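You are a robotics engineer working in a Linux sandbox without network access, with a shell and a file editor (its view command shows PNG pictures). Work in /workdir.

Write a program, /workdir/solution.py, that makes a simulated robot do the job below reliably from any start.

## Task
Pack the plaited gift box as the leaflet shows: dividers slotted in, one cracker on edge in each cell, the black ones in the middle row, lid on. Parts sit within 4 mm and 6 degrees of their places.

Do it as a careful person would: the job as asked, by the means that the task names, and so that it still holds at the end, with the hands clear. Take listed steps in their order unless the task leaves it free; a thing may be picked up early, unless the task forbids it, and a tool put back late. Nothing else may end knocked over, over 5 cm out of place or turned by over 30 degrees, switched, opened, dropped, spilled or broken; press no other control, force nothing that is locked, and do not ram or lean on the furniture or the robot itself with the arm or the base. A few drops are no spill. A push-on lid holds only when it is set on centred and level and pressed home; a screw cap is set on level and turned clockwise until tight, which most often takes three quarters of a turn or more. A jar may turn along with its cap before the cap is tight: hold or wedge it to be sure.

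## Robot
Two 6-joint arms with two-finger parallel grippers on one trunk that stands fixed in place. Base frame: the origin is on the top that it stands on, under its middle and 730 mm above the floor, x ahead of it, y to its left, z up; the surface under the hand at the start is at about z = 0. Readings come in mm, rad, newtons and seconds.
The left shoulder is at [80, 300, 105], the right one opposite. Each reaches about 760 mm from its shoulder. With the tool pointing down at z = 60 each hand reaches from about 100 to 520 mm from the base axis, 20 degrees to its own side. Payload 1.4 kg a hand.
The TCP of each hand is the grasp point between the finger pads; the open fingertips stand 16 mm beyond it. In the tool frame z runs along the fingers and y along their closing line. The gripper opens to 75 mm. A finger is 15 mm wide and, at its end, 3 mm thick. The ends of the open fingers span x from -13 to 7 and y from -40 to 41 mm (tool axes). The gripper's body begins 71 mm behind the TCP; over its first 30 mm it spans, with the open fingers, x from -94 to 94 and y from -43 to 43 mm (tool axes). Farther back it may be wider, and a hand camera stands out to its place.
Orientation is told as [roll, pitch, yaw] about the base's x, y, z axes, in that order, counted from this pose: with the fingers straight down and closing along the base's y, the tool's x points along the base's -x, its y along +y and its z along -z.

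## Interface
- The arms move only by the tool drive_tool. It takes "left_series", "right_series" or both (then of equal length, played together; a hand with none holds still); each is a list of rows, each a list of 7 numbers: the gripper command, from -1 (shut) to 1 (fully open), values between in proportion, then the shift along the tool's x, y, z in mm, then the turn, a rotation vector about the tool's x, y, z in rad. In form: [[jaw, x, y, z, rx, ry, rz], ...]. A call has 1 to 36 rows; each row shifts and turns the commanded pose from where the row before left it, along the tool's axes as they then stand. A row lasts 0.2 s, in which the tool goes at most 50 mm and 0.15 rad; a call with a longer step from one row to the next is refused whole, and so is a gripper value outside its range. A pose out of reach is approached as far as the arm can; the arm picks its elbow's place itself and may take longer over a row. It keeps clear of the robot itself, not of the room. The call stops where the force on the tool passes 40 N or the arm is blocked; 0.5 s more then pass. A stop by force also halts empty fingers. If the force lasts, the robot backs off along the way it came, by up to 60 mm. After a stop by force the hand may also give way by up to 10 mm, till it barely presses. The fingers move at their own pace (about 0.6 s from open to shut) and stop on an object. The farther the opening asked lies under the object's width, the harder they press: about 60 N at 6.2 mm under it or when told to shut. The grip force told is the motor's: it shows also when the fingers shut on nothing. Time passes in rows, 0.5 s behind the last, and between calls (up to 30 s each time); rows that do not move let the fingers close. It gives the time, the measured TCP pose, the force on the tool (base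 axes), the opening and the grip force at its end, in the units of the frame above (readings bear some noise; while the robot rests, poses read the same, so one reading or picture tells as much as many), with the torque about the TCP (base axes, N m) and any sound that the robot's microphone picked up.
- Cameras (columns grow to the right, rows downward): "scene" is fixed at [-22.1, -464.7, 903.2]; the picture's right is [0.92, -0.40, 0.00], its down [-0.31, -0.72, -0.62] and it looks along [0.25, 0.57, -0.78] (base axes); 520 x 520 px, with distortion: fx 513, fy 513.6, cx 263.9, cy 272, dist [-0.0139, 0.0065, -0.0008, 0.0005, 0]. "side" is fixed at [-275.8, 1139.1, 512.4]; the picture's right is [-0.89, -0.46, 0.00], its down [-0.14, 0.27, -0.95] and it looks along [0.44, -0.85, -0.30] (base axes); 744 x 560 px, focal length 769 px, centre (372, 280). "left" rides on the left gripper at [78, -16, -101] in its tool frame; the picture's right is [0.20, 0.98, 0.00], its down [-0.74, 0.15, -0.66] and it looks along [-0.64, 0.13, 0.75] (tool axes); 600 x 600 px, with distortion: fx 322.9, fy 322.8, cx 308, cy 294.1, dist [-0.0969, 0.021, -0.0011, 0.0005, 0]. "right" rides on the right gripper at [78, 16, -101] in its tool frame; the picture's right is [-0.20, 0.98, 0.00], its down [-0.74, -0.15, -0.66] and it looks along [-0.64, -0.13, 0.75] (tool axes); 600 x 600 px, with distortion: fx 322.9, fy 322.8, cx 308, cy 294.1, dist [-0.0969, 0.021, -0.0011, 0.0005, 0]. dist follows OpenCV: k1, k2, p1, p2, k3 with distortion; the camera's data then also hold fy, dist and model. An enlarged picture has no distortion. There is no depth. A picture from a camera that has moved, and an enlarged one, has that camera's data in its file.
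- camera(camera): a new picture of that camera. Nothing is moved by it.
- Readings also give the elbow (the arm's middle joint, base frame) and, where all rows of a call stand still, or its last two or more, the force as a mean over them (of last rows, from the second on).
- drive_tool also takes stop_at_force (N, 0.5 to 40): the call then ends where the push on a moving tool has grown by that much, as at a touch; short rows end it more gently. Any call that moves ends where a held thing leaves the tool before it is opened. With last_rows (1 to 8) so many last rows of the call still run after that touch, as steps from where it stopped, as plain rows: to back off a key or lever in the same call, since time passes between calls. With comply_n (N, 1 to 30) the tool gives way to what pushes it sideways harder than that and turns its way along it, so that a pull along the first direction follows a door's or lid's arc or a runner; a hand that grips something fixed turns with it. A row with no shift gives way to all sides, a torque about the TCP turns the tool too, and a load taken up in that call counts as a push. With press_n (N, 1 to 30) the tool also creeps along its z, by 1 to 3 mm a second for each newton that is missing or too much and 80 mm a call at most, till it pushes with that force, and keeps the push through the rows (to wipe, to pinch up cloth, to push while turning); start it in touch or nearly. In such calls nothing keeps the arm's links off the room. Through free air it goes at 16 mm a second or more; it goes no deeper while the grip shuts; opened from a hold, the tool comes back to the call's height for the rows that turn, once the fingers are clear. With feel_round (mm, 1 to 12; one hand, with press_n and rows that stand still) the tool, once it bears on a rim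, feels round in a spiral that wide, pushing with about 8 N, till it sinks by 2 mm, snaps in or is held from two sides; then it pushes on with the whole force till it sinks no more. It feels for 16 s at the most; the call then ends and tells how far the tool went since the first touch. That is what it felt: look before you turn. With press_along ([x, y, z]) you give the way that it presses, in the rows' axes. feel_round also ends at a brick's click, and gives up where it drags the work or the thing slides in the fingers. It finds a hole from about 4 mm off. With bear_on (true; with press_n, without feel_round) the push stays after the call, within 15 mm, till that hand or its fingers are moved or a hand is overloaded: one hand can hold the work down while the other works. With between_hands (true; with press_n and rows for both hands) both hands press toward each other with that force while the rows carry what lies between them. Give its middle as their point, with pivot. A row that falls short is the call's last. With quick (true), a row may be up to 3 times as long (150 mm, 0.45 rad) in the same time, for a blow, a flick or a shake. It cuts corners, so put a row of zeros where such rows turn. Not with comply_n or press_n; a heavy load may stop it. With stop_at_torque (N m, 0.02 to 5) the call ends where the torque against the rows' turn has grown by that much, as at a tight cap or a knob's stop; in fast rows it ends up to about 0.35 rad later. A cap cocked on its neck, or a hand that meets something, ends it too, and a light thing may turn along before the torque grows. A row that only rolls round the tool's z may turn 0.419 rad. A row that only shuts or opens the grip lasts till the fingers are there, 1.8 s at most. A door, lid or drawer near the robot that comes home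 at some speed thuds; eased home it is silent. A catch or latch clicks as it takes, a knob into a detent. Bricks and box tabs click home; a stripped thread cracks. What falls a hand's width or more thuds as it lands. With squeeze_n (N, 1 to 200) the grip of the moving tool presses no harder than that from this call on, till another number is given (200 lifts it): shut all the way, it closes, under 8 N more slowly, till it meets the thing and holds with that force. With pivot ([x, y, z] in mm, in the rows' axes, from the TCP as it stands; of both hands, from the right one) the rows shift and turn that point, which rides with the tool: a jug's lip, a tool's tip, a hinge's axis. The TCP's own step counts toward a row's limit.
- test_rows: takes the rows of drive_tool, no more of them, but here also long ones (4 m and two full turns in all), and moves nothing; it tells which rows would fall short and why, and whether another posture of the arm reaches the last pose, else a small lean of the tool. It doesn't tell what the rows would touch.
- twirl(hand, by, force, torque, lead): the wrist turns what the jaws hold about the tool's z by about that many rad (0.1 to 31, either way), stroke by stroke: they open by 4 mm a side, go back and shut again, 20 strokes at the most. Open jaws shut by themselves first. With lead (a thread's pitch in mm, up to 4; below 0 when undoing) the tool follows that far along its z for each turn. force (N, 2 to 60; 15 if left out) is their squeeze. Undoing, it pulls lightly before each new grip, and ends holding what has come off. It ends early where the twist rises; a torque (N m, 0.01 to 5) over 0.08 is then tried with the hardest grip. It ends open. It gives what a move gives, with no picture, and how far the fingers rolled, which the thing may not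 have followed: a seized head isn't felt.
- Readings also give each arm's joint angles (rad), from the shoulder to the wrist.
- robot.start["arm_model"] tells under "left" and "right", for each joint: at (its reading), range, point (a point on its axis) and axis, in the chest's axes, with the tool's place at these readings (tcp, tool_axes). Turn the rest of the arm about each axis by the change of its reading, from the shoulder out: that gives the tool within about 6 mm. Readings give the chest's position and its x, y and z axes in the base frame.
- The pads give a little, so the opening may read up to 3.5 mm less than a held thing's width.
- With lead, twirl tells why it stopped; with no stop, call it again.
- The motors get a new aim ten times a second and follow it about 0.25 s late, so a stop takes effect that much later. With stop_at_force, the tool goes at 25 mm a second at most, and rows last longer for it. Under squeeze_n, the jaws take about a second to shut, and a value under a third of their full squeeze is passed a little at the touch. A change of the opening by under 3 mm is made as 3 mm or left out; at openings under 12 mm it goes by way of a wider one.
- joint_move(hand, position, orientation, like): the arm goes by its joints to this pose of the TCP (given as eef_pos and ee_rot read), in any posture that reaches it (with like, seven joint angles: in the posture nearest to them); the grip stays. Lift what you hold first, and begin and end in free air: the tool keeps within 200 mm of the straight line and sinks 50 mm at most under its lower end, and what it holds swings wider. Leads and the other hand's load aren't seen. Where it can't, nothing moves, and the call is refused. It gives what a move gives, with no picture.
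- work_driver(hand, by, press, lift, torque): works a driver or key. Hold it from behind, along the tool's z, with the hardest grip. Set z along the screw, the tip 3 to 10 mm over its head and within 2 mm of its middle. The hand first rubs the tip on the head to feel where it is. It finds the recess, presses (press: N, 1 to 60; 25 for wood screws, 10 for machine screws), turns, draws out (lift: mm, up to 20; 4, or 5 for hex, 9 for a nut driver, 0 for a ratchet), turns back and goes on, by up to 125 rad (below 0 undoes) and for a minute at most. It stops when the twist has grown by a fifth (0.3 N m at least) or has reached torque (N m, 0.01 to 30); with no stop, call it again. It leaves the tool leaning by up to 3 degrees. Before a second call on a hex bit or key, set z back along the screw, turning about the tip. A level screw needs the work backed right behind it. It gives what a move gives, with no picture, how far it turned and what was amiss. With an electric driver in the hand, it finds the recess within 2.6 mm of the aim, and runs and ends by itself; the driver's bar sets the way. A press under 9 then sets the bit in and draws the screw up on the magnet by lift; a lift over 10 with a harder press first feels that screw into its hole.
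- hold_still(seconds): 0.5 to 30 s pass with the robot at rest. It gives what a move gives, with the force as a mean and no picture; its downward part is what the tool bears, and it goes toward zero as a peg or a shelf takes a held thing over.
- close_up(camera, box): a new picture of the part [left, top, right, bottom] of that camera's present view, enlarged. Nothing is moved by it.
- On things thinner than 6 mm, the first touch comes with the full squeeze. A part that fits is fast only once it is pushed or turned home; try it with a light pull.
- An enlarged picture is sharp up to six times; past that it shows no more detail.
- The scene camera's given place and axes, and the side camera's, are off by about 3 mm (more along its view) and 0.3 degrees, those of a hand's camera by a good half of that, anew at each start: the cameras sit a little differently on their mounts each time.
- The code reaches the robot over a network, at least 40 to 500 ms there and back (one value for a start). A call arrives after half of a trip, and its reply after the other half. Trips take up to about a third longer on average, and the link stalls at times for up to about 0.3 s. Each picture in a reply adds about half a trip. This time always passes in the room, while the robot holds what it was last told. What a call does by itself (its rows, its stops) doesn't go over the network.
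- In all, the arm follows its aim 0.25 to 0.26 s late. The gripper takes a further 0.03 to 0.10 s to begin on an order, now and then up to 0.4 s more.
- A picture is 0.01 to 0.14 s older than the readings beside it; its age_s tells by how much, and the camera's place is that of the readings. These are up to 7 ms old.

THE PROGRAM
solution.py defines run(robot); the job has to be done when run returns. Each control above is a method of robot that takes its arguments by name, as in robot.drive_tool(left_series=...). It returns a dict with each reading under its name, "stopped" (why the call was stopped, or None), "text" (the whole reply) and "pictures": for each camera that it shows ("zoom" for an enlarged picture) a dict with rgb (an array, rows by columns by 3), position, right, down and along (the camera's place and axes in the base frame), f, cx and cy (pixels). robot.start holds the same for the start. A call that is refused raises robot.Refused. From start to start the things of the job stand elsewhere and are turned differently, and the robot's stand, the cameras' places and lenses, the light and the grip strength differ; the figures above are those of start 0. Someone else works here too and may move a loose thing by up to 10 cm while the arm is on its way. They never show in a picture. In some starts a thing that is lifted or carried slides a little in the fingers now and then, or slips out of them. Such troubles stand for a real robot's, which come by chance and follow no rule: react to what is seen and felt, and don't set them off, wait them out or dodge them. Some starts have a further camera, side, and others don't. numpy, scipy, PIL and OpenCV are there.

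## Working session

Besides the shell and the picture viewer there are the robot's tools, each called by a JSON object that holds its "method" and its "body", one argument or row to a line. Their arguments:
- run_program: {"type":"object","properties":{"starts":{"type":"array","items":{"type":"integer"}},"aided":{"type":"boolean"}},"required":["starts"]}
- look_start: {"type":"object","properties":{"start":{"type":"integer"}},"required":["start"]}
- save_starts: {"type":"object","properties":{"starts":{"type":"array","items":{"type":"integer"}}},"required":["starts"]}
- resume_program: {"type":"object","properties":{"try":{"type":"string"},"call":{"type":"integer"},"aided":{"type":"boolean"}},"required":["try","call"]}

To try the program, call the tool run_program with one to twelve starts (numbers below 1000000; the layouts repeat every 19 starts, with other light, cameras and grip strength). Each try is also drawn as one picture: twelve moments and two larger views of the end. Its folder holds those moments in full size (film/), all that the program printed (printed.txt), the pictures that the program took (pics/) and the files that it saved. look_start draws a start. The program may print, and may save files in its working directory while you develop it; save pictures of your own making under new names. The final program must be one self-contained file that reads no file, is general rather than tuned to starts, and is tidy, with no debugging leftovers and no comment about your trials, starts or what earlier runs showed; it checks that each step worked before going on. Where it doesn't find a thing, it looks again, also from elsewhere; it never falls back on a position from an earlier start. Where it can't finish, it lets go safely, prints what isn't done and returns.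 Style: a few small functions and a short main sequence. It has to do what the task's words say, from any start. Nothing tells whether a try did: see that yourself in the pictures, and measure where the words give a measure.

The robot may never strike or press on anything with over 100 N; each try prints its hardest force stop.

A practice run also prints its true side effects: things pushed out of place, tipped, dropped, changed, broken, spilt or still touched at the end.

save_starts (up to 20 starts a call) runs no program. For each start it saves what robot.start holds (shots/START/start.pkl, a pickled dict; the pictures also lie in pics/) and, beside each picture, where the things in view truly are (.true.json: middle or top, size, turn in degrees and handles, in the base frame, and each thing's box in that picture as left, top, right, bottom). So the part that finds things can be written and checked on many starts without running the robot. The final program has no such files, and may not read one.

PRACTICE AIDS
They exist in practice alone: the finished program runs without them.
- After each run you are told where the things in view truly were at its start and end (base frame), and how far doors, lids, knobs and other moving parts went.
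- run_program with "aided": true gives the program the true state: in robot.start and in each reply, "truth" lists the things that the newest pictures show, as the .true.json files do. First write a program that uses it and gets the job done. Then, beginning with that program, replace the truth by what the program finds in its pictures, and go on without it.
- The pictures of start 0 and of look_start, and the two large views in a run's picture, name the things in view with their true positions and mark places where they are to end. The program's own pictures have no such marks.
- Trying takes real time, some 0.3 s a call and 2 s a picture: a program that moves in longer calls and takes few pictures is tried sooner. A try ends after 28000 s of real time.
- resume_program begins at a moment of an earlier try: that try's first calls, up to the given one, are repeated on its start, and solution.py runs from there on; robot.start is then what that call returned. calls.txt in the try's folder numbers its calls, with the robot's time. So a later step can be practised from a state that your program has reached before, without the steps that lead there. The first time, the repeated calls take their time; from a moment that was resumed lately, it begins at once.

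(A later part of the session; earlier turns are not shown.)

```bash
cd /workdir; sed -n 561,970p solution.py
```

```text
        seeds, amounts = seeds[best], amounts[best] + random.normal(size=(len(best), 6)) * step * (np.arange(len(best)) % 8 / 5)[:, None]
    return poses[best[0]] @ frame(-shape.middle), scores[best[0]]


# ---------------------------------------------------------------- arms

JOINT_RANGE = np.array([(-2.5, -1.53, 0.3, -1.53, 0.04, -2.05), (2.5, 2.05, 3.05, 1.53, 3.10, 2.05)])
UPPER_ARM, FOREARM, ELBOW_BEND, WRIST, TOOL_REACH = 264.0, 252.3, 1.811, 74.0, np.array([-44, 0, -166.3])
FINGER_CUTS = [cuboid((-7.6, 4.9), (0.4, 3.2), [16]), cuboid((-31.3, 4.9), (1.7, 8), [-10.7]),
               cuboid((-52.9, 5.4), (2.8, 17.6), [-35]), cuboid((-90, 10), (0, 28), [-62])]
PALM, CAMERA = cuboid((-100, 16), (-62, 62), (-130, -60)), cuboid((16, 100), (-40, 40), (-130, -78))
HAND_POINTS = np.vstack([cuboid((-95, -44, 12), (-45, 0, 45), (-65, -110)), cuboid((45, 90), (-16, 16), [-105]), [(0, 0, 0)]])
FINGERTIPS = cuboid((-8, 5), (-20, 20), [16])
POSTS = np.vstack([cuboid([60], (-300, 300), (20, 60, 100)), cuboid([-10], [0], range(0, 300, 40))])
TRAVEL_HEIGHT = 95
FOLDED, STRETCHED = (-0.4, 2.0, 0.4, np.pi / 2, 0), (0.7, 1.0, 0.3, np.pi / 2, 0)


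def fingers(opening):
    """Both fingers in three lengths each, from the tips back."""
    return [(np.vstack(cuts) + (0, opening / 2, 0)) * (1, side, 1) for cuts in zip(FINGER_CUTS, FINGER_CUTS[1:]) for side in (-1, 1)]


@functools.lru_cache
def hand(*openings):
    """The room that a hand takes up while its fingers go through these openings."""
    return Shape(painted('grey', [*np.concatenate([fingers(opening) for opening in openings], axis=1), PALM, CAMERA]))


class Arm:
    """One arm. Its poses are true ones: the readings plus the error that its camera last measured."""

    def __init__(self, robot, side):
        self.robot, self.side, self.base = robot, side, np.array([60, 300 if side == 'left' else -300, 105.0])
        self.read(robot.start)
        self.mount = self.given_mount = inv(self.reading) @ camera_pose(robot.start['pictures'][side])
        self.error, self.jaw, self.parked, self.mount_errors = np.eye(4), 1.0, False, []
        self.partner = self.part = self.hold = None

    def read(self, reply):
        turn = Rotation.from_euler('xyz', reply[self.side + '_ee_rot']).as_rotvec()
        self.reading = frame(reply[self.side + '_eef_pos'], turn) @ DOWN
        self.opening, self.squeeze = reply[self.side + '_opening'], reply[self.side + '_grasp_force']

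    def corrected(self, pose, error):
        return frame(pose[:3, 3]) @ error @ frame(-pose[:3, 3]) @ pose

    def pose(self):
        return self.corrected(self.reading, self.error)

    def to_reading(self, pose):
        return self.corrected(pose, frame(-self.error[:3, 3], -turn_of(self.error)))

    def correct(self, motion):
        """Takes note that the hand truly is at motion @ pose."""
        true, read = motion @ self.pose(), self.reading
        self.error = frame(true[:3, 3] - read[:3, 3], turn_of(true @ inv(read)))

    def grips(self):
        """Whether something is between the fingers; a slack grip is read a second time."""
        if self.opening > 0.8 and self.squeeze < 0.8:
            self.read(self.robot.hold_still(seconds=1.5))
        return self.opening > 0.8 and self.squeeze > 0.8

    def links(self, q):
        """Poses of the shoulder, elbow, wrist and tool at these joint angles."""
        shoulder = upright(self.base, q[0]) @ frame((20, 0, 0), (0, q[1], 0))
        elbow = shoulder @ frame((0, 0, UPPER_ARM), (0, q[2] - ELBOW_BEND, 0))
        wrist = elbow @ frame((FOREARM, 0, 0), (0, q[3] + ELBOW_BEND - np.pi, 0))
        roll = wrist @ frame((0, 0, -WRIST), (q[4] - np.pi / 2, 0, 0)) @ upright((0, 0, 0), q[5])
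        return shoulder, elbow, wrist, roll @ frame(TOOL_REACH) @ DOWN

    def joints(self, reading):
        """Joint angles for a reading; the farther it lies beyond the arm's reach, the farther the elbow is outside its range."""
        centre = mapped(reading, TOOL_REACH) - self.base
        swivel = np.arctan2(centre[1], centre[0])
        axes = upright((0, 0, 0), -swivel) @ reading @ DOWN
        pitch = np.arctan2(axes[0, 2], axes[2, 2])
        out, up = norm(centre[:2]) - 20 + WRIST * np.sin(pitch), centre[2] + WRIST * np.cos(pitch)
        span = np.hypot(out, up)
        a, b = (np.arccos(np.clip((p * p + span * span - r * r) / (2 * p * span), -1, 1))
                for p, r in ((UPPER_ARM, FOREARM), (FOREARM, UPPER_ARM)))
        shoulder, elbow = np.arctan2(out, up) - a, a + b + ELBOW_BEND - np.pi / 2 - max(span - UPPER_ARM - FOREARM, 0) / 100
        return np.array([swivel, shoulder, elbow, pitch + np.pi - shoulder - elbow,
                         np.arccos(np.clip(axes[1, 2], -1, 1)), np.arctan2(axes[1, 0], axes[1, 1])])

    def margin(self, pose):
        """How far the joints stay from their ends at this pose, and the hand from the robot's own parts."""
        reading = self.to_reading(pose)
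        q = self.joints(reading)
        upper_arm = np.linspace(*(link[:3, 3] for link in self.links(q)[:2]), 8)
        distance = norm(mapped(reading, HAND_POINTS)[:, None] - np.vstack([POSTS, upper_arm]), axis=2).min()
        return min((q - JOINT_RANGE[0]).min(), (JOINT_RANGE[1] - q).min(), (distance - 65) / 150)

    def skeleton(self, pose):
        """Points along the arm and round the hand at this pose."""
        reading = self.to_reading(pose)
        spots = [link[:3, 3] for link in self.links(self.joints(reading))[:3]] + [mapped(reading, TOOL_REACH)]
        return np.vstack([*np.linspace(spots[:-1], spots[1:], 8), mapped(reading, HAND_POINTS)])

    def lowest(self, pose):
        """How far the fingertips and what they hold are over the table with the hand at this pose."""
        load = FINGERTIPS if self.hold is None else np.vstack([FINGERTIPS, mapped(self.hold, self.part.shape.corners)])
        return mapped(pose, load)[:, 2].min()

    def aloft(self, pose):
        """The pose with its load at travel height, leant outward as far as the wrist needs for that."""
        x, y = pose[:2, 3] - self.base[:2]
        poses = [self.corrected(pose, frame(turn=np.array([y, -x, 0]) * lean / np.hypot(x, y))) for lean in np.arange(0, 0.8, 0.05)]
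        poses = [above(leant, max(0, TRAVEL_HEIGHT - self.lowest(leant))) for leant in poses]
        return max(poses, key=lambda high: min(self.margin(high), 0.06))

    def tips(self, pose, colour='grey'):
        return Thing('fingers', Shape(painted(colour, fingers(self.opening)[:4])), pose)

    def hand_solids(self):
        return [mapped(self.pose(), solid + grown) for solid in (*fingers(self.opening), PALM) for grown in ((1, -1.5, 1), (1, 1.5, 1))]

    def arm_solids(self):
        spots = [self.base - (0, 0, 70)] + [link[:3, 3] for link in self.links(self.joints(self.reading))]
        spots[-1] = mapped(self.reading, (-44, 0, -90))
        cube = slab(36, 36, (-36, 36))
        return [np.vstack([a + cube, b + cube]) for a, b in zip(spots, spots[1:])] + self.hand_solids()

    def drive(self, rows, **options):
        """Plays rows of shifts and turns, as far as they go, and notices if either hand loses its part."""
        rows = [[self.jaw, *map(float, row)] for row in rows]
        for first in range(0, len(rows), 36):
            reply = self.robot.drive_tool(**{self.side + '_series': rows[first:first + 36]}, **options)
            for arm in (self, self.partner):
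                arm.read(reply)
                if arm.hold is not None and not arm.grips():
                    arm.hold = None
                    raise Slipped(arm.pose()[:3, 3])
            if reply['stopped']:
                break

    def follow(self, readings, stride):
        rows, last = [], self.reading
        for reading in readings:
            change, last = inv(last) @ reading, reading
            shift, turn = change[:3, 3], turn_of(change)
            count = int(max(norm(shift) / stride, norm(turn) / 0.13)) + 1
            rows += [np.r_[shift @ frame(turn=turn * i / count)[:3, :3], turn] / count for i in range(count)]
        self.drive(rows)

    def line(self, pose, stride=12):
        self.follow([self.to_reading(pose)], stride)

    def shift(self, way, stride=4):
        """Moves the hand's aim by this much, wherever the hand has got to."""
        self.line(frame(way) @ self.pose(), stride)

    def touch_down(self):
        """Creeps straight down till the hand bears lightly on something."""
        self.drive(np.zeros((12, 6)), press_n=2, press_along=list(-self.pose()[2, :3]))

    def arc(self, *postures):
        """Readings along the way through these postures, with all joints turning evenly unless the load hangs low."""
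        for start, end in zip(postures, postures[1:]):
            for share in np.linspace(0, 1, int(abs(end - start).max() / 0.09) + 2)[1:]:
                reading = self.links(start + (end - start) * share)[-1]
                pose = self.corrected(reading, self.error)
                yield self.to_reading(self.aloft(pose)) if self.lowest(pose) < TRAVEL_HEIGHT - 8 else reading

    def folded(self, swivel):
        """The folded posture at this swivel, but on the arm's own side while the other arm is at work."""
        return np.r_[swivel if self.partner.parked or swivel * self.base[1] > 0 else 0, FOLDED]

    def swing(self, end, fold):
        """Goes up and, clear of all things, to a posture: folded on the way if asked to, or else if it is held up.

        Tells whether it has got there.
        """
        self.parked = False
        for fold in (fold, True):
            high = self.to_reading(self.aloft(self.pose()))
            start = self.joints(high)
            self.follow([high, *self.arc(start, *[self.folded(start[0]), self.folded(end[0])] * fold, end)], 40)
            if norm((self.reading - self.links(end)[-1])[:3, 3]) < 50:
                return True
            self.shift((0, 0, 40), stride=12)
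        return False

    def travel(self, pose):
        """Goes to a place over this pose; tells whether the hand has got there."""
        return self.swing(self.joints(self.to_reading(self.aloft(pose))), self.parked)

    def park(self):
        """Turns the arm outward and stretches it there, out of the way and out of view."""
        self.parked = self.parked or self.swing(np.r_[2.4 * np.sign(self.base[1]), STRETCHED], True)

    def set_jaws(self, width):
        self.jaw = float(np.clip(width / 37.5 - 1, -1, 1))
        self.drive(np.zeros((1, 6)))

    def let_go(self, width):
        self.hold = None
        self.set_jaws(width)

    def ease_to(self, width):
        """Shuts to this width, ending in the fingers' shortest and gentlest strokes: asked for a little less, they go just 3 mm."""
        strokes = int(np.clip((self.opening - width) // 3 - 1, 1, 3))
        self.set_jaws(width + 3 * strokes)
        for _ in range(strokes):
            self.set_jaws(self.opening - 2.4)

    def pinch(self, width):
        """Shuts lightly on a brittle thing: again and again, each time 1 mm farther, till the fingers bear on it."""
        wide = self.opening
        for aim in np.arange(min(width + 4.1, 68.1), width - 6, -1):
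            self.ease_to(aim)
            if self.squeeze > (3.3 if self.opening < width + 0.5 else 7):
                return
            self.set_jaws(wide)

    def look(self, points=None):
        """A view from the hand camera, enlarged round the given points. Both hands are masked, but for the other's holding tips."""
        box = (0, 0, 600, 600)
        if points is not None:
            lens = self.robot.start['pictures'][self.side]
            seen = mapped(inv(self.pose() @ self.mount), points)
            pixels = (seen[:, :2] / np.maximum(seen[:, 2:], 1) * lens['f'] + (lens['cx'], lens['cy'])).clip(0, 600)
            half = np.clip(np.ptp(pixels, axis=0).max() / 2 + 20, 100, 300)
            middle = ((pixels.min(0) + pixels.max(0)) / 2).clip(half, 600 - half)
            box = (*(middle - half), *(middle + half))
        view = View(self.robot.close_up(camera=self.side, box=[int(edge) for edge in box])['pictures']['zoom'])
        self.reading = view.pose @ inv(self.given_mount)
        if self.hold is None:
            self.find_fingers(view)
        view.pose = self.pose() @ self.mount
        view.hide(self.hand_solids() + self.partner.hand_solids()[0 if self.partner.hold is None else 8:])
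        return view

    def find_fingers(self, view):
        """Learns from the empty fingers in the view how the camera truly sits on the hand."""
        view.pose = self.given_mount
        for colour in ('grey', 'dark'):
            motion, score = fit(view, [self.tips(np.eye(4), colour)], [], np.eye(4), np.repeat([2, 0.002], 3), tries=3, blur=2.5)
            self.mount_errors.append((score, *motion[:3, 3]))
        errors = np.array(self.mount_errors)
        self.mount = frame(-np.median(errors[errors[:, 0] >= 0.7 * errors[:, 0].max(), 1:], axis=0)) @ self.given_mount


# ---------------------------------------------------------------- the job

ROUGH, FINE = np.array([8, 8, 8, 0.04, 0.04, 0.04]), np.array([3, 3, 3, 0.015, 0.015, 0.015])
IN_JIG = np.array([1.5, 1.5, 0.2, 0.002, 0.002, 0.01])
IN_HOLDER = np.array([2.5, 0.7, 0.2, 0.01, 0.002, 0.005])
IN_HAND = np.array([2, 0.8, 2, 0.002, 0.02, 0.002])
ASTRAY = np.array([8, 0.3, 6, 0, 0.08, 0])
LENGTHWISE = np.array([15, 1, 2, 0.005, 0.02, 0.005])
IN_PLACE = np.array([2, 2, 2, 0.03, 0.01, 0.02])
ON_TABLE = np.array([5, 5, 0.3, 0.002, 0.002, 0.1])
ANYHOW = np.array([5, 5, 5, 0.1, 0.1, 0.1])
IN_SEAT = {'stand': (1.5, 0.6, 0.3, 0.03, 0, 0.02), 'box': (2.5, 1.5, 0.3, 0.001, 0, 0.02), 'block': (10, 0.4, 0.3, 0.03, 0, 0.005)}
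AROUND = [frame((radius * np.cos(turn), radius * np.sin(turn), 0))
          for radius, count in ((32, 6), (58, 12), (88, 18)) for turn in np.arange(count) * 2 * np.pi / count]
LEAST_SCORE = {'box': 0.2, 'lid': 0.3, 'block': 0.24, 'stand': 0.2, 'fingers': 0.12}
# Stances of a watching hand: turns round the box, distances, and heights with tilts.
AT_CORNER = ((0.6, 0.45, -0.45, 0.3, -0.3), (220, 240, 260), ((150, 0.6), (160, 0.4), (130, 0.7)))
AT_END = ((0, 0.2, -0.2, 0.4), (200, 225, 250), ((215, 0.3), (195, 0.4), (170, 0.5)))
ARM_ERROR, BERTH, ATTEMPTS = 14, 15, 8


def corners(group):
    return np.vstack([thing.corners() for thing in group])


def sliding(pose, shift, turn):
    """The ways in which a thing at this pose can slide and turn on the table, as rows in its own axes."""
    return np.kron(np.eye(2), pose[:3, :3]) * np.c_[[shift, shift, 0, 0, 0, turn]]


def cloud(things, spot, reach):
    points = np.vstack([mapped(thing.pose, thing.shape.cloud) for thing in things])
    return points[norm(points - spot, axis=1) < reach]


def clearance(shape, pose, points):
    """How far a shape at this pose stays from the points and from the table, which it may just touch."""
    local = np.float32(mapped(inv(pose), points).T)
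    return min(mapped(pose, shape.corners)[:, 2].min() + 3,
               *((planes[:, :3] @ local + planes[:, 3:]).max(0).min(initial=99) for planes, _ in shape.parts))


def backed(grip, distance):
    return frame(grip.back * distance) @ grip.pose


def way_round(arm, part, goal, grasp):
    """The better of a part's two ways round in its place, with the hand at this pose on it, and the joints' room then."""
    heights = (0, HANDLING[part.name].entry + 20)
    return max(((goal @ way, min(arm.margin(above(goal @ way, height) @ grasp) for height in heights)) for way in BOTH_WAYS),
               key=lambda choice: choice[1])


# A way to take a part: its merit, the joints' room at the goal, the part's spin, the grip, and whether the part can be
# packed so or has to change hands first.
Option = collections.namedtuple('Option', 'merit room spin grip packs')


def options(arm, part, goal, obstacles, berth):
    """The ways in which the arm may take a part, keeping its hand this berth from the obstacles if it can.

    A cracker that stands is best not spun, for it would roll in its cell.
    """
    handling, points = HANDLING[part.name], cloud(obstacles, part.middle(), 200)
    for grip in handling.grips:
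        room = way_round(arm, part, goal, grip.pose)[1]
        packs = grip.packs and room > -0.1
        for spin in handling.spins:
            clear = np.inf
            for distance in (-3 if grip.packs else 5, 35):
                if clear > -6:
                    clear = min(clear, clearance(hand(grip.opening, grip.width), part.pose @ spin @ backed(grip, distance), points))
            if clear > -6:
                merit = grip.merit + 3 * packs + 1.5 * min(clear / berth, 1) + 0.7 * min(clear, 0) - (spin[2, 2] < 1) * part.pose[2, 2]
                yield Option(merit, room if packs else 1, spin, grip, packs)


def rate(arm, pose, option, distance):
    """An option's merit with the part at this pose: the more room for the joints and the steeper the way in, the better."""
    pose = pose @ option.spin
    room = min(option.room, *(arm.margin(pose @ backed(option.grip, back)) for back in (0, distance)))
    return option.merit + 10 * min(room, 0.15) + room / 2 - 20 * (room < -0.1) + 3 * pose[2, :3] @ option.grip.back


def plan(arms, part, goal, obstacles, berth, attempt):
    """The best arm and option; with each further attempt more is left to chance."""
    random = np.random.default_rng(attempt)
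    merit, arm, option = max(((rate(arm, part.pose, option, 33) - 0.1 * arm.parked + 0.06 * attempt * random.normal(), arm, option)
                              for arm in arms for option in options(arm, part, goal, obstacles, berth)),
                             key=lambda choice: choice[0], default=(-99, None, None))
    if merit < -8:
        raise Trouble('no hand can get at it')
    return arm, option


def meeting(giver, taker, part, goal):
    """A pose of the giver's hand in the air from which the other hand can take the part."""
    aloft = frame((0, 0, 500))
    ways = sorted(options(taker, Thing(part.name, part.shape, aloft @ giver.hold), goal,
                          [Thing('hand', hand(round(giver.opening)), aloft)], BERTH), key=lambda option: -option.merit)
    ways = [option for option in ways if option.merit > ways[0].merit - 0.6]
    random, choices = np.random.default_rng(0), []
    for pose in scatter((310, 0, 230), (80, 110, 40), 12000):
        wrist = mapped(pose, TOOL_REACH)
        if ways and wrist[2] > 170 and (wrist - pose[:3, 3])[1] * np.sign(giver.base[1]) > 40 and (room := giver.margin(pose)) > 0.12:
            choices += [(rate(taker, pose @ giver.hold, ways[index], 90) + 3 * min(room, 0.3), pose)
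                        for index in random.integers(len(ways), size=10)]
    if not choices:
        raise Trouble('it cannot change hands')
    return max(choices, key=lambda choice: choice[0])[1]


def vacancy(arm, part, box, things):
    """A pose of the hand at which its part rests on a free piece of the table."""
    taken = KDTree(cloud(things, box.middle(), 600)[:, :2])
    spot = max(cuboid(range(170, 451, 20), box.pose[1, 3] + np.arange(-240, 241, 20), [0]),
               key=lambda spot: taken.query(spot[:2])[0] - 2 * max(abs(norm(spot - arm.base) - 325), 125))

    def resting(yaw, tilt):
        pose = upright((0, 0, 0), yaw) @ frame(turn=(0, -tilt, 0)) @ DOWN
        pose = frame(spot - mapped(pose @ arm.hold, part.shape.middle)) @ pose
        return above(pose, -arm.lowest(pose))

    def merit(pose):
        surface = mapped(pose @ arm.hold, part.shape.cloud)
        return 100 * min(arm.margin(pose), 0.1) + min(taken.query(surface[:, :2])[0].min(), 20) / 3 - surface[:, 2].mean() / 4

    return max((resting(yaw, tilt) for yaw in np.arange(12) * np.pi / 6 for tilt in np.arange(-0.3, 0.61, 0.1)), key=merit)


def lookout(arm, box, stances, busy):
    """A pose on the arm's own side of the box for watching it: at the first stance that is in reach and clear of the
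    other arm at its busy poses."""
    others = np.vstack([arm.partner.skeleton(pose) for pose in busy])
    poses = [upright(box.pose[:3, 3], (turn - np.pi / 2) * np.sign(arm.base[1])) @ frame((-distance, 0, height), (0, -tilt, 0)) @ DOWN
             for turn, distance, (height, tilt) in itertools.product(*stances)]
    return max(poses, key=lambda pose: min(arm.margin(pose), 0.08, (norm(arm.skeleton(pose)[:, None] - others, axis=2).min() - 80) / 250))


def viewpoints(arm, spot, distance, limit):
    """Three poses short of this x from which the hand's camera sees a spot, from sides as unlike as the arm can reach."""
    poses = [upright(spot, yaw) @ frame(turn=(roll, pitch, 0)) @ DOWN @ frame((0, 0, -distance))
             for yaw in np.arange(12) * np.pi / 6 for roll in (-0.45, 0, 0.45) for pitch in (-0.6, -0.3, 0, 0.3)]
    rooms = np.array([min(arm.margin(pose), 0.08, (limit - mapped(pose, HAND_POINTS)[:, 0].max()) / 150) for pose in poses])
    poses = [pose for pose, room in zip(poses, rooms) if room >= np.sort(rooms)[-6]]
    eyes = np.array([(pose @ arm.mount)[:3, 3] for pose in poses])
    chosen = [eyes[:, 2].argmax()]
    for _ in range(2):
        chosen.append(norm(eyes[:, None] - eyes[chosen], axis=2).min(1).argmax())
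    return [poses[index] for index in chosen]


def descent(part, goal, eye):
    """The poses through which a part is steered down: till it has entered its place, a cracker to the floor."""
    if part.name == 'lid':
        x, y = np.sign(mapped(inv(goal), eye.pose()[:3, 3])[:2])
        return [goal @ frame((x * out, y * out, height), (-0.075 * y * slant, 0.05 * x * slant, 0)) for height, out, slant in LID_WAY]
    heights = HANDLING[part.name].entry + np.array([28, 21, 15, 10, 6, 2, -2, -6, -10])
    return [above(goal, height) for height in (*heights, *((27, 20, 14, 8, 3, -1) if part.name in CRACKER else ()))]


def whole_view(robot, arms, camera):
    """A fixed camera's view, put together from its four enlarged quarters."""
    rows, columns = (size // 2 for size in robot.start['pictures'][camera]['rgb'].shape[:2])
    quarters = [[robot.close_up(camera=camera, box=[x, y, x + columns, y + rows])['pictures']['zoom']
                 for x in (0, columns)] for y in (0, rows)]
```

{"method": "run_program", "body": {
  "starts": [420,421,422,423,424,425,426,427,428,429,430,431]
}}

```text
start 420: the program ran to its end; ended at 1306 s after 892 calls; force stops 0; side effects: none; picture: runs/072_start420/film.png
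truly, at the start (base frame, mm): plaited lid middle [457.0, -212.0, 36.0], turned -92.0 degrees; long cream divider middle [461.0, 15.0, 27.0], turned -84.0 degrees; long cream divider middle [499.0, 19.0, 27.0], turned -84.0 degrees; short brown divider middle [423.0, 11.0, 27.0], turned -84.0 degrees; black fried cracker middle [239.0, 162.0, 38.0], turned -104.0 degrees; yellow fried cracker middle [293.0, 148.0, 38.0], turned -104.0 degrees; pink fried cracker middle [348.0, 135.0, 38.0], turned -104.0 degrees; pink fried cracker middle [225.0, -293.0, 38.0], turned -71.0 degrees; black fried cracker middle [278.0, -276.0, 38.0], turned -71.0 degrees; yellow fried cracker middle [332.0, -258.0, 38.0], turned -71.0 degrees; clear lid middle [445.0, 340.0, 13.0], turned -90.0 degrees; orange crank wheel middle [308.0, 295.0, 23.0], turned -90.0 degrees; white gear middle [320.0, 390.0, 6.0], turned -90.0 degrees; cooling stand middle [278.0, -276.0, 17.0], turned -71.0 degrees; brass bush middle [235.0, 320.0, 5.0], turned -90.0 degrees; cooling stand middle [293.0, 148.0, 17.0], turned -104.0 degrees
truly, at the end (base frame, mm): plaited lid middle [291.0, -81.0, 78.0], turned -90.0 degrees; long cream divider middle [308.0, -80.0, 32.0], turned -90.0 degrees; long cream divider middle [272.0, -80.0, 32.0], turned -90.0 degrees; short brown divider middle [290.0, -80.0, 32.0], turned 0.0 degrees; black fried cracker middle [291.0, -37.0, 44.0], turned -90.0 degrees; yellow fried cracker middle [325.0, -39.0, 44.0], turned -90.0 degrees; pink fried cracker middle [256.0, -39.0, 44.0], turned -90.0 degrees; pink fried cracker middle [255.0, -120.0, 44.0], turned 90.0 degrees; black fried cracker middle [290.0, -119.0, 44.0], turned 90.0 degrees; yellow fried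 cracker middle [325.0, -120.0, 44.0], turned 90.0 degrees

start 421: the program ran to its end; ended at 1151 s after 914 calls; force stops 0; side effects: none; picture: runs/072_start421/film.png
truly, at the start (base frame, mm): plaited lid middle [450.0, -299.0, 36.0], turned 100.0 degrees; long cream divider middle [464.0, 75.0, 27.0], turned -98.0 degrees; long cream divider middle [501.0, 70.0, 27.0], turned -98.0 degrees; short brown divider middle [426.0, 80.0, 27.0], turned -98.0 degrees; black fried cracker middle [134.0, 79.0, 38.0], turned -60.0 degrees; yellow fried cracker middle [183.0, 106.0, 38.0], turned -60.0 degrees; pink fried cracker middle [231.0, 134.0, 38.0], turned -60.0 degrees; pink fried cracker middle [198.0, -308.0, 38.0], turned -110.0 degrees; black fried cracker middle [251.0, -327.0, 38.0], turned -110.0 degrees; yellow fried cracker middle [304.0, -346.0, 38.0], turned -110.0 degrees; clear lid middle [445.0, 340.0, 13.0], turned -90.0 degrees; orange crank wheel middle [308.0, 295.0, 23.0], turned -90.0 degrees; white gear middle [320.0, 390.0, 6.0], turned -90.0 degrees; cooling stand middle [251.0, -327.0, 17.0], turned -110.0 degrees; brass bush middle [235.0, 320.0, 5.0], turned -90.0 degrees; red rubber pad middle [245.0, 395.0, 5.0], turned -90.0 degrees
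truly, at the end (base frame, mm): plaited lid middle [291.0, -82.0, 78.0], turned -90.0 degrees; long cream divider middle [308.0, -82.0, 32.0], turned -90.0 degrees; long cream divider middle [273.0, -82.0, 32.0], turned -90.0 degrees; short brown divider middle [291.0, -82.0, 32.0], turned 0.0 degrees; black fried cracker middle [289.0, -41.0, 44.0], turned -90.0 degrees; yellow fried cracker middle [325.0, -43.0, 44.0], turned -90.0 degrees; pink fried cracker middle [256.0, -41.0, 44.0], turned -90.0 degrees; pink fried cracker middle [254.0, -121.0, 44.0], turned -90.0 degrees; black fried cracker middle [289.0, -122.0, 44.0], turned -90.0 degrees; yellow fried cracker middle [325.0, -121.0, 44.0], turned 90.0 degrees

start 422: the program ran to its end; ended at 1350 s after 850 calls; force stops 0; side effects: none; picture: runs/072_start422/film.png
truly, at the start (base frame, mm): plaited lid middle [468.0, -190.0, 36.0], turned -91.0 degrees; long cream divider middle [449.0, 171.0, 27.0], turned -76.0 degrees; long cream divider middle [486.0, 180.0, 27.0], turned -76.0 degrees; short brown divider middle [412.0, 162.0, 27.0], turned -76.0 degrees; black fried cracker middle [146.0, 217.0, 38.0], turned -103.0 degrees; yellow fried cracker middle [201.0, 205.0, 38.0], turned -103.0 degrees; pink fried cracker middle [256.0, 192.0, 38.0], turned -103.0 degrees; pink fried cracker middle [249.0, -229.0, 38.0], turned -71.0 degrees; black fried cracker middle [302.0, -211.0, 38.0], turned -71.0 degrees; yellow fried cracker middle [355.0, -193.0, 38.0], turned -71.0 degrees; orange crank wheel middle [308.0, 395.0, 23.0], turned -90.0 degrees; cooling stand middle [302.0, -211.0, 17.0], turned -71.0 degrees; slotted block middle [449.0, 171.0, 9.0],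 turned -76.0 degrees; clear lid middle [445.0, 440.0, 13.0], turned -90.0 degrees; brass bush middle [235.0, 420.0, 5.0], turned -90.0 degrees; white gear middle [320.0, 490.0, 6.0], turned -90.0 degrees
truly, at the end (base frame, mm): plaited lid middle [290.0, 20.0, 78.0], turned -89.0 degrees; long cream divider middle [307.0, 18.0, 32.0], turned -90.0 degrees; long cream divider middle [273.0, 18.0, 32.0], turned -90.0 degrees; short brown divider middle [290.0, 18.0, 32.0], turned 0.0 degrees; black fried cracker middle [291.0, 59.0, 44.0], turned -90.0 degrees; pink fried cracker middle [256.0, -19.0, 44.0], turned -89.0 degrees; black fried cracker middle [290.0, -21.0, 44.0], turned 90.0 degrees; yellow fried cracker middle [325.0, -21.0, 44.0], turned 90.0 degrees

start 423: the program ran to its end; ended at 1093 s after 839 calls; force stops 0; side effects: none; picture: runs/072_start423/film.png
truly, at the start (base frame, mm): plaited lid middle [436.0, -359.0, 36.0], turned -91.0 degrees; long cream divider middle [463.0, 155.0, 27.0], turned -96.0 degrees; long cream divider middle [501.0, 151.0, 27.0], turned -96.0 degrees; short brown divider middle [425.0, 159.0, 27.0], turned -96.0 degrees; black fried cracker middle [162.0, 143.0, 38.0], turned -115.0 degrees; yellow fried cracker middle [212.0, 119.0, 38.0], turned -115.0 degrees; pink fried cracker middle [263.0, 95.0, 38.0], turned -115.0 degrees; pink fried cracker middle [199.0, -292.0, 38.0], turned -95.0 degrees; black fried cracker middle [255.0, -297.0, 38.0], turned -95.0 degrees; yellow fried cracker middle [311.0, -302.0, 38.0], turned -95.0 degrees; clear lid middle [445.0, 340.0, 13.0], turned -90.0 degrees; orange crank wheel middle [308.0, 295.0, 23.0], turned -90.0 degrees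; white gear middle [320.0, 390.0, 6.0], turned -90.0 degrees; cooling stand middle [255.0, -297.0, 17.0], turned -95.0 degrees; slotted block middle [463.0, 155.0, 9.0], turned -96.0 degrees; brass bush middle [235.0, 320.0, 5.0], turned -90.0 degrees
truly, at the end (base frame, mm): plaited lid middle [291.0, -82.0, 78.0], turned 90.0 degrees; long cream divider middle [307.0, -80.0, 32.0], turned -90.0 degrees; long cream divider middle [272.0, -80.0, 32.0], turned -90.0 degrees; short brown divider middle [290.0, -81.0, 32.0], turned 0.0 degrees; black fried cracker middle [290.0, -39.0, 44.0], turned -90.0 degrees; yellow fried cracker middle [325.0, -41.0, 44.0], turned -90.0 degrees; pink fried cracker middle [256.0, -120.0, 44.0], turned -90.0 degrees; black fried cracker middle [290.0, -121.0, 44.0], turned -90.0 degrees; yellow fried cracker middle [325.0, -121.0, 44.0], turned -90.0 degrees

start 424: the program ran to its end; ended at 1150 s after 800 calls; force stops 0; side effects: none; picture: runs/072_start424/film.png
truly, at the start (base frame, mm): plaited lid middle [431.0, -603.0, 36.0], turned -64.0 degrees; long cream divider middle [453.0, -160.0, 27.0], turned -121.0 degrees; long cream divider middle [486.0, -179.0, 27.0], turned -121.0 degrees; short brown divider middle [421.0, -140.0, 27.0], turned -121.0 degrees; black fried cracker middle [166.0, -141.0, 38.0], turned -97.0 degrees; yellow fried cracker middle [222.0, -148.0, 38.0], turned -97.0 degrees; pink fried cracker middle [277.0, -155.0, 38.0], turned -97.0 degrees; pink fried cracker middle [165.0, -576.0, 38.0], turned -121.0 degrees; black fried cracker middle [213.0, -605.0, 38.0], turned -121.0 degrees; yellow fried cracker middle [261.0, -633.0, 38.0], turned -121.0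 degrees; blue gear bridge middle [405.0, 311.0, 19.0], turned -90.0 degrees; spinner base middle [295.0, 311.0, 77.0], turned -90.0 degrees; green axle cap middle [480.0, 240.0, 9.0], turned -90.0 degrees; plaited gift box middle [290.0, -380.0, 32.0], turned -90.0 degrees; small yellow gear middle [485.0, 170.0, 12.0], turned -90.0 degrees; slotted block middle [453.0, -160.0, 9.0], turned -121.0 degrees
truly, at the end (base frame, mm): plaited lid middle [292.0, -382.0, 78.0], turned -90.0 degrees; long cream divider middle [309.0, -381.0, 32.0], turned 90.0 degrees; long cream divider middle [274.0, -381.0, 32.0], turned 90.0 degrees; short brown divider middle [292.0, -381.0, 32.0], turned 180.0 degrees; black fried cracker middle [291.0, -340.0, 44.0], turned 90.0 degrees; yellow fried cracker middle [326.0, -342.0, 44.0], turned 90.0 degrees; pink fried cracker middle [256.0, -342.0, 44.0], turned 90.0 degrees; pink fried cracker middle [255.0, -423.0, 43.0], turned -90.0 degrees; black fried cracker middle [290.0, -423.0, 44.0], turned -90.0 degrees; yellow fried cracker middle [325.0, -421.0, 44.0], turned -90.0 degrees

start 425: the program ran to its end; ended at 1334 s after 826 calls; force stops 0; side effects: none; picture: runs/072_start425/film.png
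truly, at the start (base frame, mm): plaited lid middle [461.0, -299.0, 36.0], turned -87.0 degrees; long cream divider middle [441.0, 134.0, 27.0], turned -79.0 degrees; long cream divider middle [478.0, 141.0, 27.0], turned -79.0 degrees; short brown divider middle [404.0, 127.0, 27.0], turned -79.0 degrees; black fried cracker middle [182.0, 162.0, 38.0], turned -96.0 degrees; yellow fried cracker middle [237.0, 156.0, 38.0], turned -96.0 degrees; pink fried cracker middle [293.0, 150.0, 38.0], turned -96.0 degrees; pink fried cracker middle [233.0, -325.0, 38.0], turned -57.0 degrees; black fried cracker middle [280.0, -294.0, 38.0], turned -57.0 degrees; yellow fried cracker middle [327.0, -263.0, 38.0], turned -57.0 degrees; clear lid middle [445.0, 340.0, 13.0], turned -90.0 degrees; orange crank wheel middle [308.0, 295.0, 23.0], turned -90.0 degrees; cooling stand middle [280.0, -294.0, 17.0], turned -57.0 degrees; white gear middle [320.0, 390.0, 6.0], turned -90.0 degrees; brass bush middle [235.0, 320.0, 5.0], turned -90.0 degrees; slotted block middle [441.0, 134.0, 9.0], turned -79.0 degrees
truly, at the end (base frame, mm): plaited lid middle [291.0, -81.0, 78.0], turned 90.0 degrees; long cream divider middle [309.0, -80.0, 32.0], turned -90.0 degrees; long cream divider middle [274.0, -80.0, 32.0], turned -90.0 degrees; short brown divider middle [291.0, -80.0, 32.0], turned 0.0 degrees; black fried cracker middle [290.0, -39.0, 44.0], turned -90.0 degrees; yellow fried cracker middle [327.0, -41.0, 44.0], turned -90.0 degrees; pink fried cracker middle [256.0, -39.0, 44.0], turned -90.0 degrees; pink fried cracker middle [255.0, -120.0, 44.0], turned 90.0 degrees; black fried cracker middle [289.0, -119.0, 44.0], turned 90.0 degrees; yellow fried cracker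 middle [325.0, -120.0, 44.0], turned 90.0 degrees

start 426: the program ran to its end; ended at 1252 s after 815 calls; force stops 0; side effects: none; picture: runs/072_start426/film.png
truly, at the start (base frame, mm): plaited lid middle [446.0, -130.0, 36.0], turned -93.0 degrees; long cream divider middle [449.0, 124.0, 27.0], turned -101.0 degrees; long cream divider middle [486.0, 116.0, 27.0], turned -101.0 degrees; short brown divider middle [411.0, 131.0, 27.0], turned -101.0 degrees; black fried cracker middle [232.0, 200.0, 38.0], turned -122.0 degrees; yellow fried cracker middle [280.0, 170.0, 38.0], turned -122.0 degrees; pink fried cracker middle [327.0, 140.0, 38.0], turned -122.0 degrees; pink fried cracker middle [204.0, -206.0, 38.0], turned -106.0 degrees; black fried cracker middle [258.0, -221.0, 38.0], turned -106.0 degrees; yellow fried cracker middle [312.0, -237.0, 38.0], turned -106.0 degrees; orange crank wheel middle [308.0, 345.0, 23.0], turned -90.0 degrees; clear lid middle [445.0, 390.0, 13.0], turned -90.0 degrees; cooling stand middle [258.0, -221.0, 17.0], turned -106.0 degrees; white gear middle [320.0, 440.0, 6.0], turned -90.0 degrees; cooling stand middle [280.0, 170.0, 17.0], turned -122.0 degrees; slotted block middle [449.0, 124.0, 9.0], turned -101.0 degrees
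truly, at the end (base frame, mm): plaited lid middle [292.0, -30.0, 78.0], turned -90.0 degrees; long cream divider middle [308.0, -31.0, 32.0], turned -90.0 degrees; long cream divider middle [274.0, -30.0, 32.0], turned -90.0 degrees; short brown divider middle [291.0, -30.0, 32.0], turned 0.0 degrees; black fried cracker middle [289.0, 11.0, 44.0], turned 90.0 degrees; yellow fried cracker middle [326.0, 9.0, 44.0], turned -90.0 degrees; pink fried cracker middle [256.0, 9.0, 44.0], turned 90.0 degrees; pink fried cracker middle [257.0, -71.0, 44.0], turned -90.0 degrees; black fried cracker middle [290.0, -71.0, 44.0], turned -90.0 degrees; yellow fried cracker middle [327.0, -70.0, 43.0], turned -90.0 degrees

start 427: the program ran to its end; ended at 1287 s after 921 calls; force stops 0; side effects: none; picture: runs/072_start427/film.png
truly, at the start (base frame, mm): plaited lid middle [442.0, -306.0, 36.0], turned -97.0 degrees; long cream divider middle [453.0, 121.0, 27.0], turned -88.0 degrees; long cream divider middle [491.0, 122.0, 27.0], turned -88.0 degrees; short brown divider middle [415.0, 119.0, 27.0], turned -88.0 degrees; black fried cracker middle [134.0, 72.0, 38.0], turned -81.0 degrees; yellow fried cracker middle [190.0, 80.0, 38.0], turned -81.0 degrees; pink fried cracker middle [245.0, 89.0, 38.0], turned -81.0 degrees; pink fried cracker middle [220.0, -317.0, 38.0], turned -66.0 degrees; black fried cracker middle [271.0, -294.0, 38.0], turned -66.0 degrees; yellow fried cracker middle [322.0, -271.0, 38.0], turned -66.0 degrees; clear lid middle [445.0, 340.0, 13.0], turned -90.0 degrees; orange crank wheel middle [308.0, 295.0, 23.0], turned -90.0 degrees; white gear middle [320.0, 390.0, 6.0], turned -90.0 degrees;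 cooling stand middle [271.0, -294.0, 17.0], turned -66.0 degrees; brass bush middle [235.0, 320.0, 5.0], turned -90.0 degrees; slotted block middle [453.0, 121.0, 9.0], turned -88.0 degrees
truly, at the end (base frame, mm): plaited lid middle [291.0, -81.0, 78.0], turned -90.0 degrees; long cream divider middle [309.0, -81.0, 32.0], turned -90.0 degrees; long cream divider middle [274.0, -81.0, 32.0], turned -90.0 degrees; short brown divider middle [291.0, -81.0, 32.0], turned 0.0 degrees; black fried cracker middle [291.0, -41.0, 44.0], turned -90.0 degrees; yellow fried cracker middle [327.0, -41.0, 44.0], turned -90.0 degrees; pink fried cracker middle [258.0, -41.0, 44.0], turned -90.0 degrees; pink fried cracker middle [256.0, -121.0, 44.0], turned 90.0 degrees; black fried cracker middle [291.0, -121.0, 44.0], turned 90.0 degrees; yellow fried cracker middle [325.0, -120.0, 44.0], turned 90.0 degrees

start 428: the program ran to its end; ended at 1232 s after 920 calls; force stops 0; side effects: none; picture: runs/072_start428/film.png
truly, at the start (base frame, mm): plaited lid middle [446.0, -217.0, 36.0], turned -96.0 degrees; long cream divider middle [459.0, 114.0, 27.0], turned -80.0 degrees; long cream divider middle [496.0, 121.0, 27.0], turned -80.0 degrees; short brown divider middle [421.0, 108.0, 27.0], turned -80.0 degrees; black fried cracker middle [139.0, 152.0, 38.0], turned -58.0 degrees; yellow fried cracker middle [186.0, 182.0, 38.0], turned -58.0 degrees; pink fried cracker middle [234.0, 212.0, 38.0], turned -58.0 degrees; pink fried cracker middle [180.0, -187.0, 38.0], turned -120.0 degrees; black fried cracker middle [229.0, -215.0, 38.0], turned -120.0 degrees; yellow fried cracker middle [277.0, -243.0, 38.0], turned -120.0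 degrees; orange crank wheel middle [308.0, 345.0, 23.0], turned -90.0 degrees; clear lid middle [445.0, 390.0, 13.0], turned -90.0 degrees; white gear middle [320.0, 440.0, 6.0], turned -90.0 degrees; brass bush middle [235.0, 370.0, 5.0], turned -90.0 degrees; cooling stand middle [229.0, -215.0, 17.0], turned -120.0 degrees; slotted block middle [459.0, 114.0, 9.0], turned -80.0 degrees
truly, at the end (base frame, mm): plaited lid middle [292.0, -32.0, 78.0], turned -90.0 degrees; long cream divider middle [308.0, -31.0, 32.0], turned -90.0 degrees; long cream divider middle [274.0, -31.0, 32.0], turned -90.0 degrees; short brown divider middle [291.0, -30.0, 32.0], turned 0.0 degrees; black fried cracker middle [290.0, 10.0, 44.0], turned -90.0 degrees; yellow fried cracker middle [325.0, 9.0, 44.0], turned -90.0 degrees; pink fried cracker middle [255.0, 9.0, 44.0], turned -90.0 degrees; pink fried cracker middle [257.0, -69.0, 44.0], turned -90.0 degrees; black fried cracker middle [290.0, -71.0, 44.0], turned -90.0 degrees; yellow fried cracker middle [325.0, -71.0, 44.0], turned -90.0 degrees

start 429: the program ran to its end; ended at 1141 s after 821 calls; force stops 0; side effects: none; picture: runs/072_start429/film.png
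truly, at the start (base frame, mm): plaited lid middle [472.0, -98.0, 36.0], turned -91.0 degrees; long cream divider middle [451.0, 209.0, 27.0], turned -100.0 degrees; long cream divider middle [489.0, 203.0, 27.0], turned -100.0 degrees; short brown divider middle [414.0, 216.0, 27.0], turned -100.0 degrees; black fried cracker middle [127.0, 131.0, 38.0], turned -68.0 degrees; yellow fried cracker middle [179.0, 152.0, 38.0], turned -68.0 degrees; pink fried cracker middle [231.0, 173.0, 38.0], turned -68.0 degrees; pink fried cracker middle [246.0, -217.0, 38.0], turned -97.0 degrees; black fried cracker middle [302.0, -224.0, 38.0], turned -97.0 degrees; yellow fried cracker middle [358.0, -230.0, 38.0], turned -97.0 degrees; orange crank wheel middle [308.0, 345.0, 23.0], turned -90.0 degrees; slotted block middle [451.0, 209.0, 9.0], turned -100.0 degrees; clear lid middle [445.0, 390.0, 13.0], turned -90.0 degrees; cooling stand middle [302.0, -224.0, 17.0], turned -97.0 degrees; white gear middle [320.0, 440.0, 6.0], turned -90.0 degrees; brass bush middle [235.0, 370.0, 5.0], turned -90.0 degrees
truly, at the end (base frame, mm): plaited lid middle [292.0, -32.0, 78.0], turned -90.0 degrees; long cream divider middle [308.0, -32.0, 32.0], turned -90.0 degrees; long cream divider middle [274.0, -31.0, 32.0], turned -90.0 degrees; short brown divider middle [291.0, -31.0, 32.0], turned -1.0 degrees; black fried cracker middle [292.0, 10.0, 43.0], turned -90.0 degrees; yellow fried cracker middle [326.0, 10.0, 44.0], turned -90.0 degrees; pink fried cracker middle [255.0, 10.0, 43.0], turned -90.0 degrees; pink fried cracker middle [255.0, -69.0, 44.0], turned -90.0 degrees; black fried cracker middle [291.0, -70.0, 43.0], turned -90.0 degrees; yellow fried cracker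 middle [325.0, -70.0, 44.0], turned -90.0 degrees
Trouble with the lid part: the lid cannot be seen where expected.

start 430: the program ran to its end; ended at 1429 s after 952 calls; force stops 0; side effects: none; picture: runs/072_start430/film.png
truly, at the start (base frame, mm): plaited lid middle [446.0, -273.0, 36.0], turned -101.0 degrees; long cream divider middle [463.0, 43.0, 27.0], turned -80.0 degrees; long cream divider middle [500.0, 50.0, 27.0], turned -80.0 degrees; short brown divider middle [425.0, 36.0, 27.0], turned -80.0 degrees; black fried cracker middle [228.0, 155.0, 38.0], turned -76.0 degrees; yellow fried cracker middle [282.0, 168.0, 38.0], turned -76.0 degrees; pink fried cracker middle [336.0, 182.0, 38.0], turned -76.0 degrees; pink fried cracker middle [181.0, -328.0, 38.0], turned -72.0 degrees; black fried cracker middle [235.0, -311.0, 38.0], turned -72.0 degrees; yellow fried cracker middle [288.0, -294.0, 38.0], turned -72.0 degrees; clear lid middle [445.0, 340.0, 13.0], turned -90.0 degrees; orange crank wheel middle [308.0, 295.0, 23.0], turned -90.0 degrees; white gear middle [320.0, 390.0, 6.0], turned -90.0 degrees; brass bush middle [235.0, 320.0, 5.0], turned -90.0 degrees; cooling stand middle [282.0, 168.0, 17.0], turned -76.0 degrees; cooling stand middle [235.0, -311.0, 17.0], turned -72.0 degrees
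truly, at the end (base frame, mm): plaited lid middle [292.0, -81.0, 78.0], turned -90.0 degrees; long cream divider middle [309.0, -82.0, 32.0], turned -90.0 degrees; long cream divider middle [274.0, -82.0, 32.0], turned -90.0 degrees; short brown divider middle [292.0, -81.0, 32.0], turned 0.0 degrees; black fried cracker middle [291.0, -42.0, 44.0], turned -90.0 degrees; yellow fried cracker middle [327.0, -42.0, 43.0], turned -90.0 degrees; pink fried cracker middle [255.0, -42.0, 44.0], turned -90.0 degrees; pink fried cracker middle [256.0, -123.0, 44.0], turned -90.0 degrees; black fried cracker middle [290.0, -120.0, 43.0], turned 91.0 degrees; yellow fried cracker middle [326.0, -120.0, 43.0], turned 90.0 degrees

start 431: the program ran to its end; ended at 1275 s after 962 calls; force stops 0; side effects: none; picture: runs/072_start431/film.png
truly, at the start (base frame, mm): plaited lid middle [453.0, -162.0, 36.0], turned -99.0 degrees; long cream divider middle [444.0, 61.0, 27.0], turned -94.0 degrees; long cream divider middle [482.0, 58.0, 27.0], turned -94.0 degrees; short brown divider middle [406.0, 64.0, 27.0], turned -94.0 degrees; black fried cracker middle [225.0, 144.0, 38.0], turned -95.0 degrees; yellow fried cracker middle [281.0, 139.0, 38.0], turned -95.0 degrees; pink fried cracker middle [337.0, 135.0, 38.0], turned -95.0 degrees; pink fried cracker middle [202.0, -291.0, 38.0], turned -121.0 degrees; black fried cracker middle [250.0, -320.0, 38.0], turned -121.0 degrees; yellow fried cracker middle [298.0, -349.0, 38.0], turned -121.0 degrees; clear lid middle [445.0, 340.0, 13.0], turned -90.0 degrees; orange crank wheel middle [308.0, 295.0, 23.0], turned -90.0 degrees; white gear middle [320.0, 390.0, 6.0], turned -90.0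 degrees; cooling stand middle [250.0, -320.0, 17.0], turned -121.0 degrees; brass bush middle [235.0, 320.0, 5.0], turned -90.0 degrees; red rubber pad middle [245.0, 395.0, 5.0], turned -90.0 degrees
truly, at the end (base frame, mm): plaited lid middle [292.0, -81.0, 78.0], turned -90.0 degrees; long cream divider middle [309.0, -81.0, 32.0], turned -90.0 degrees; long cream divider middle [274.0, -80.0, 32.0], turned -90.0 degrees; short brown divider middle [292.0, -81.0, 32.0], turned 0.0 degrees; black fried cracker middle [291.0, -41.0, 44.0], turned -90.0 degrees; yellow fried cracker middle [325.0, -38.0, 44.0], turned -90.0 degrees; pink fried cracker middle [255.0, -40.0, 44.0], turned -90.0 degrees; pink fried cracker middle [256.0, -117.0, 44.0], turned -90.0 degrees; black fried cracker middle [290.0, -118.0, 44.0], turned -90.0 degrees; yellow fried cracker middle [326.0, -119.0, 44.0], turned -90.0 degrees
```

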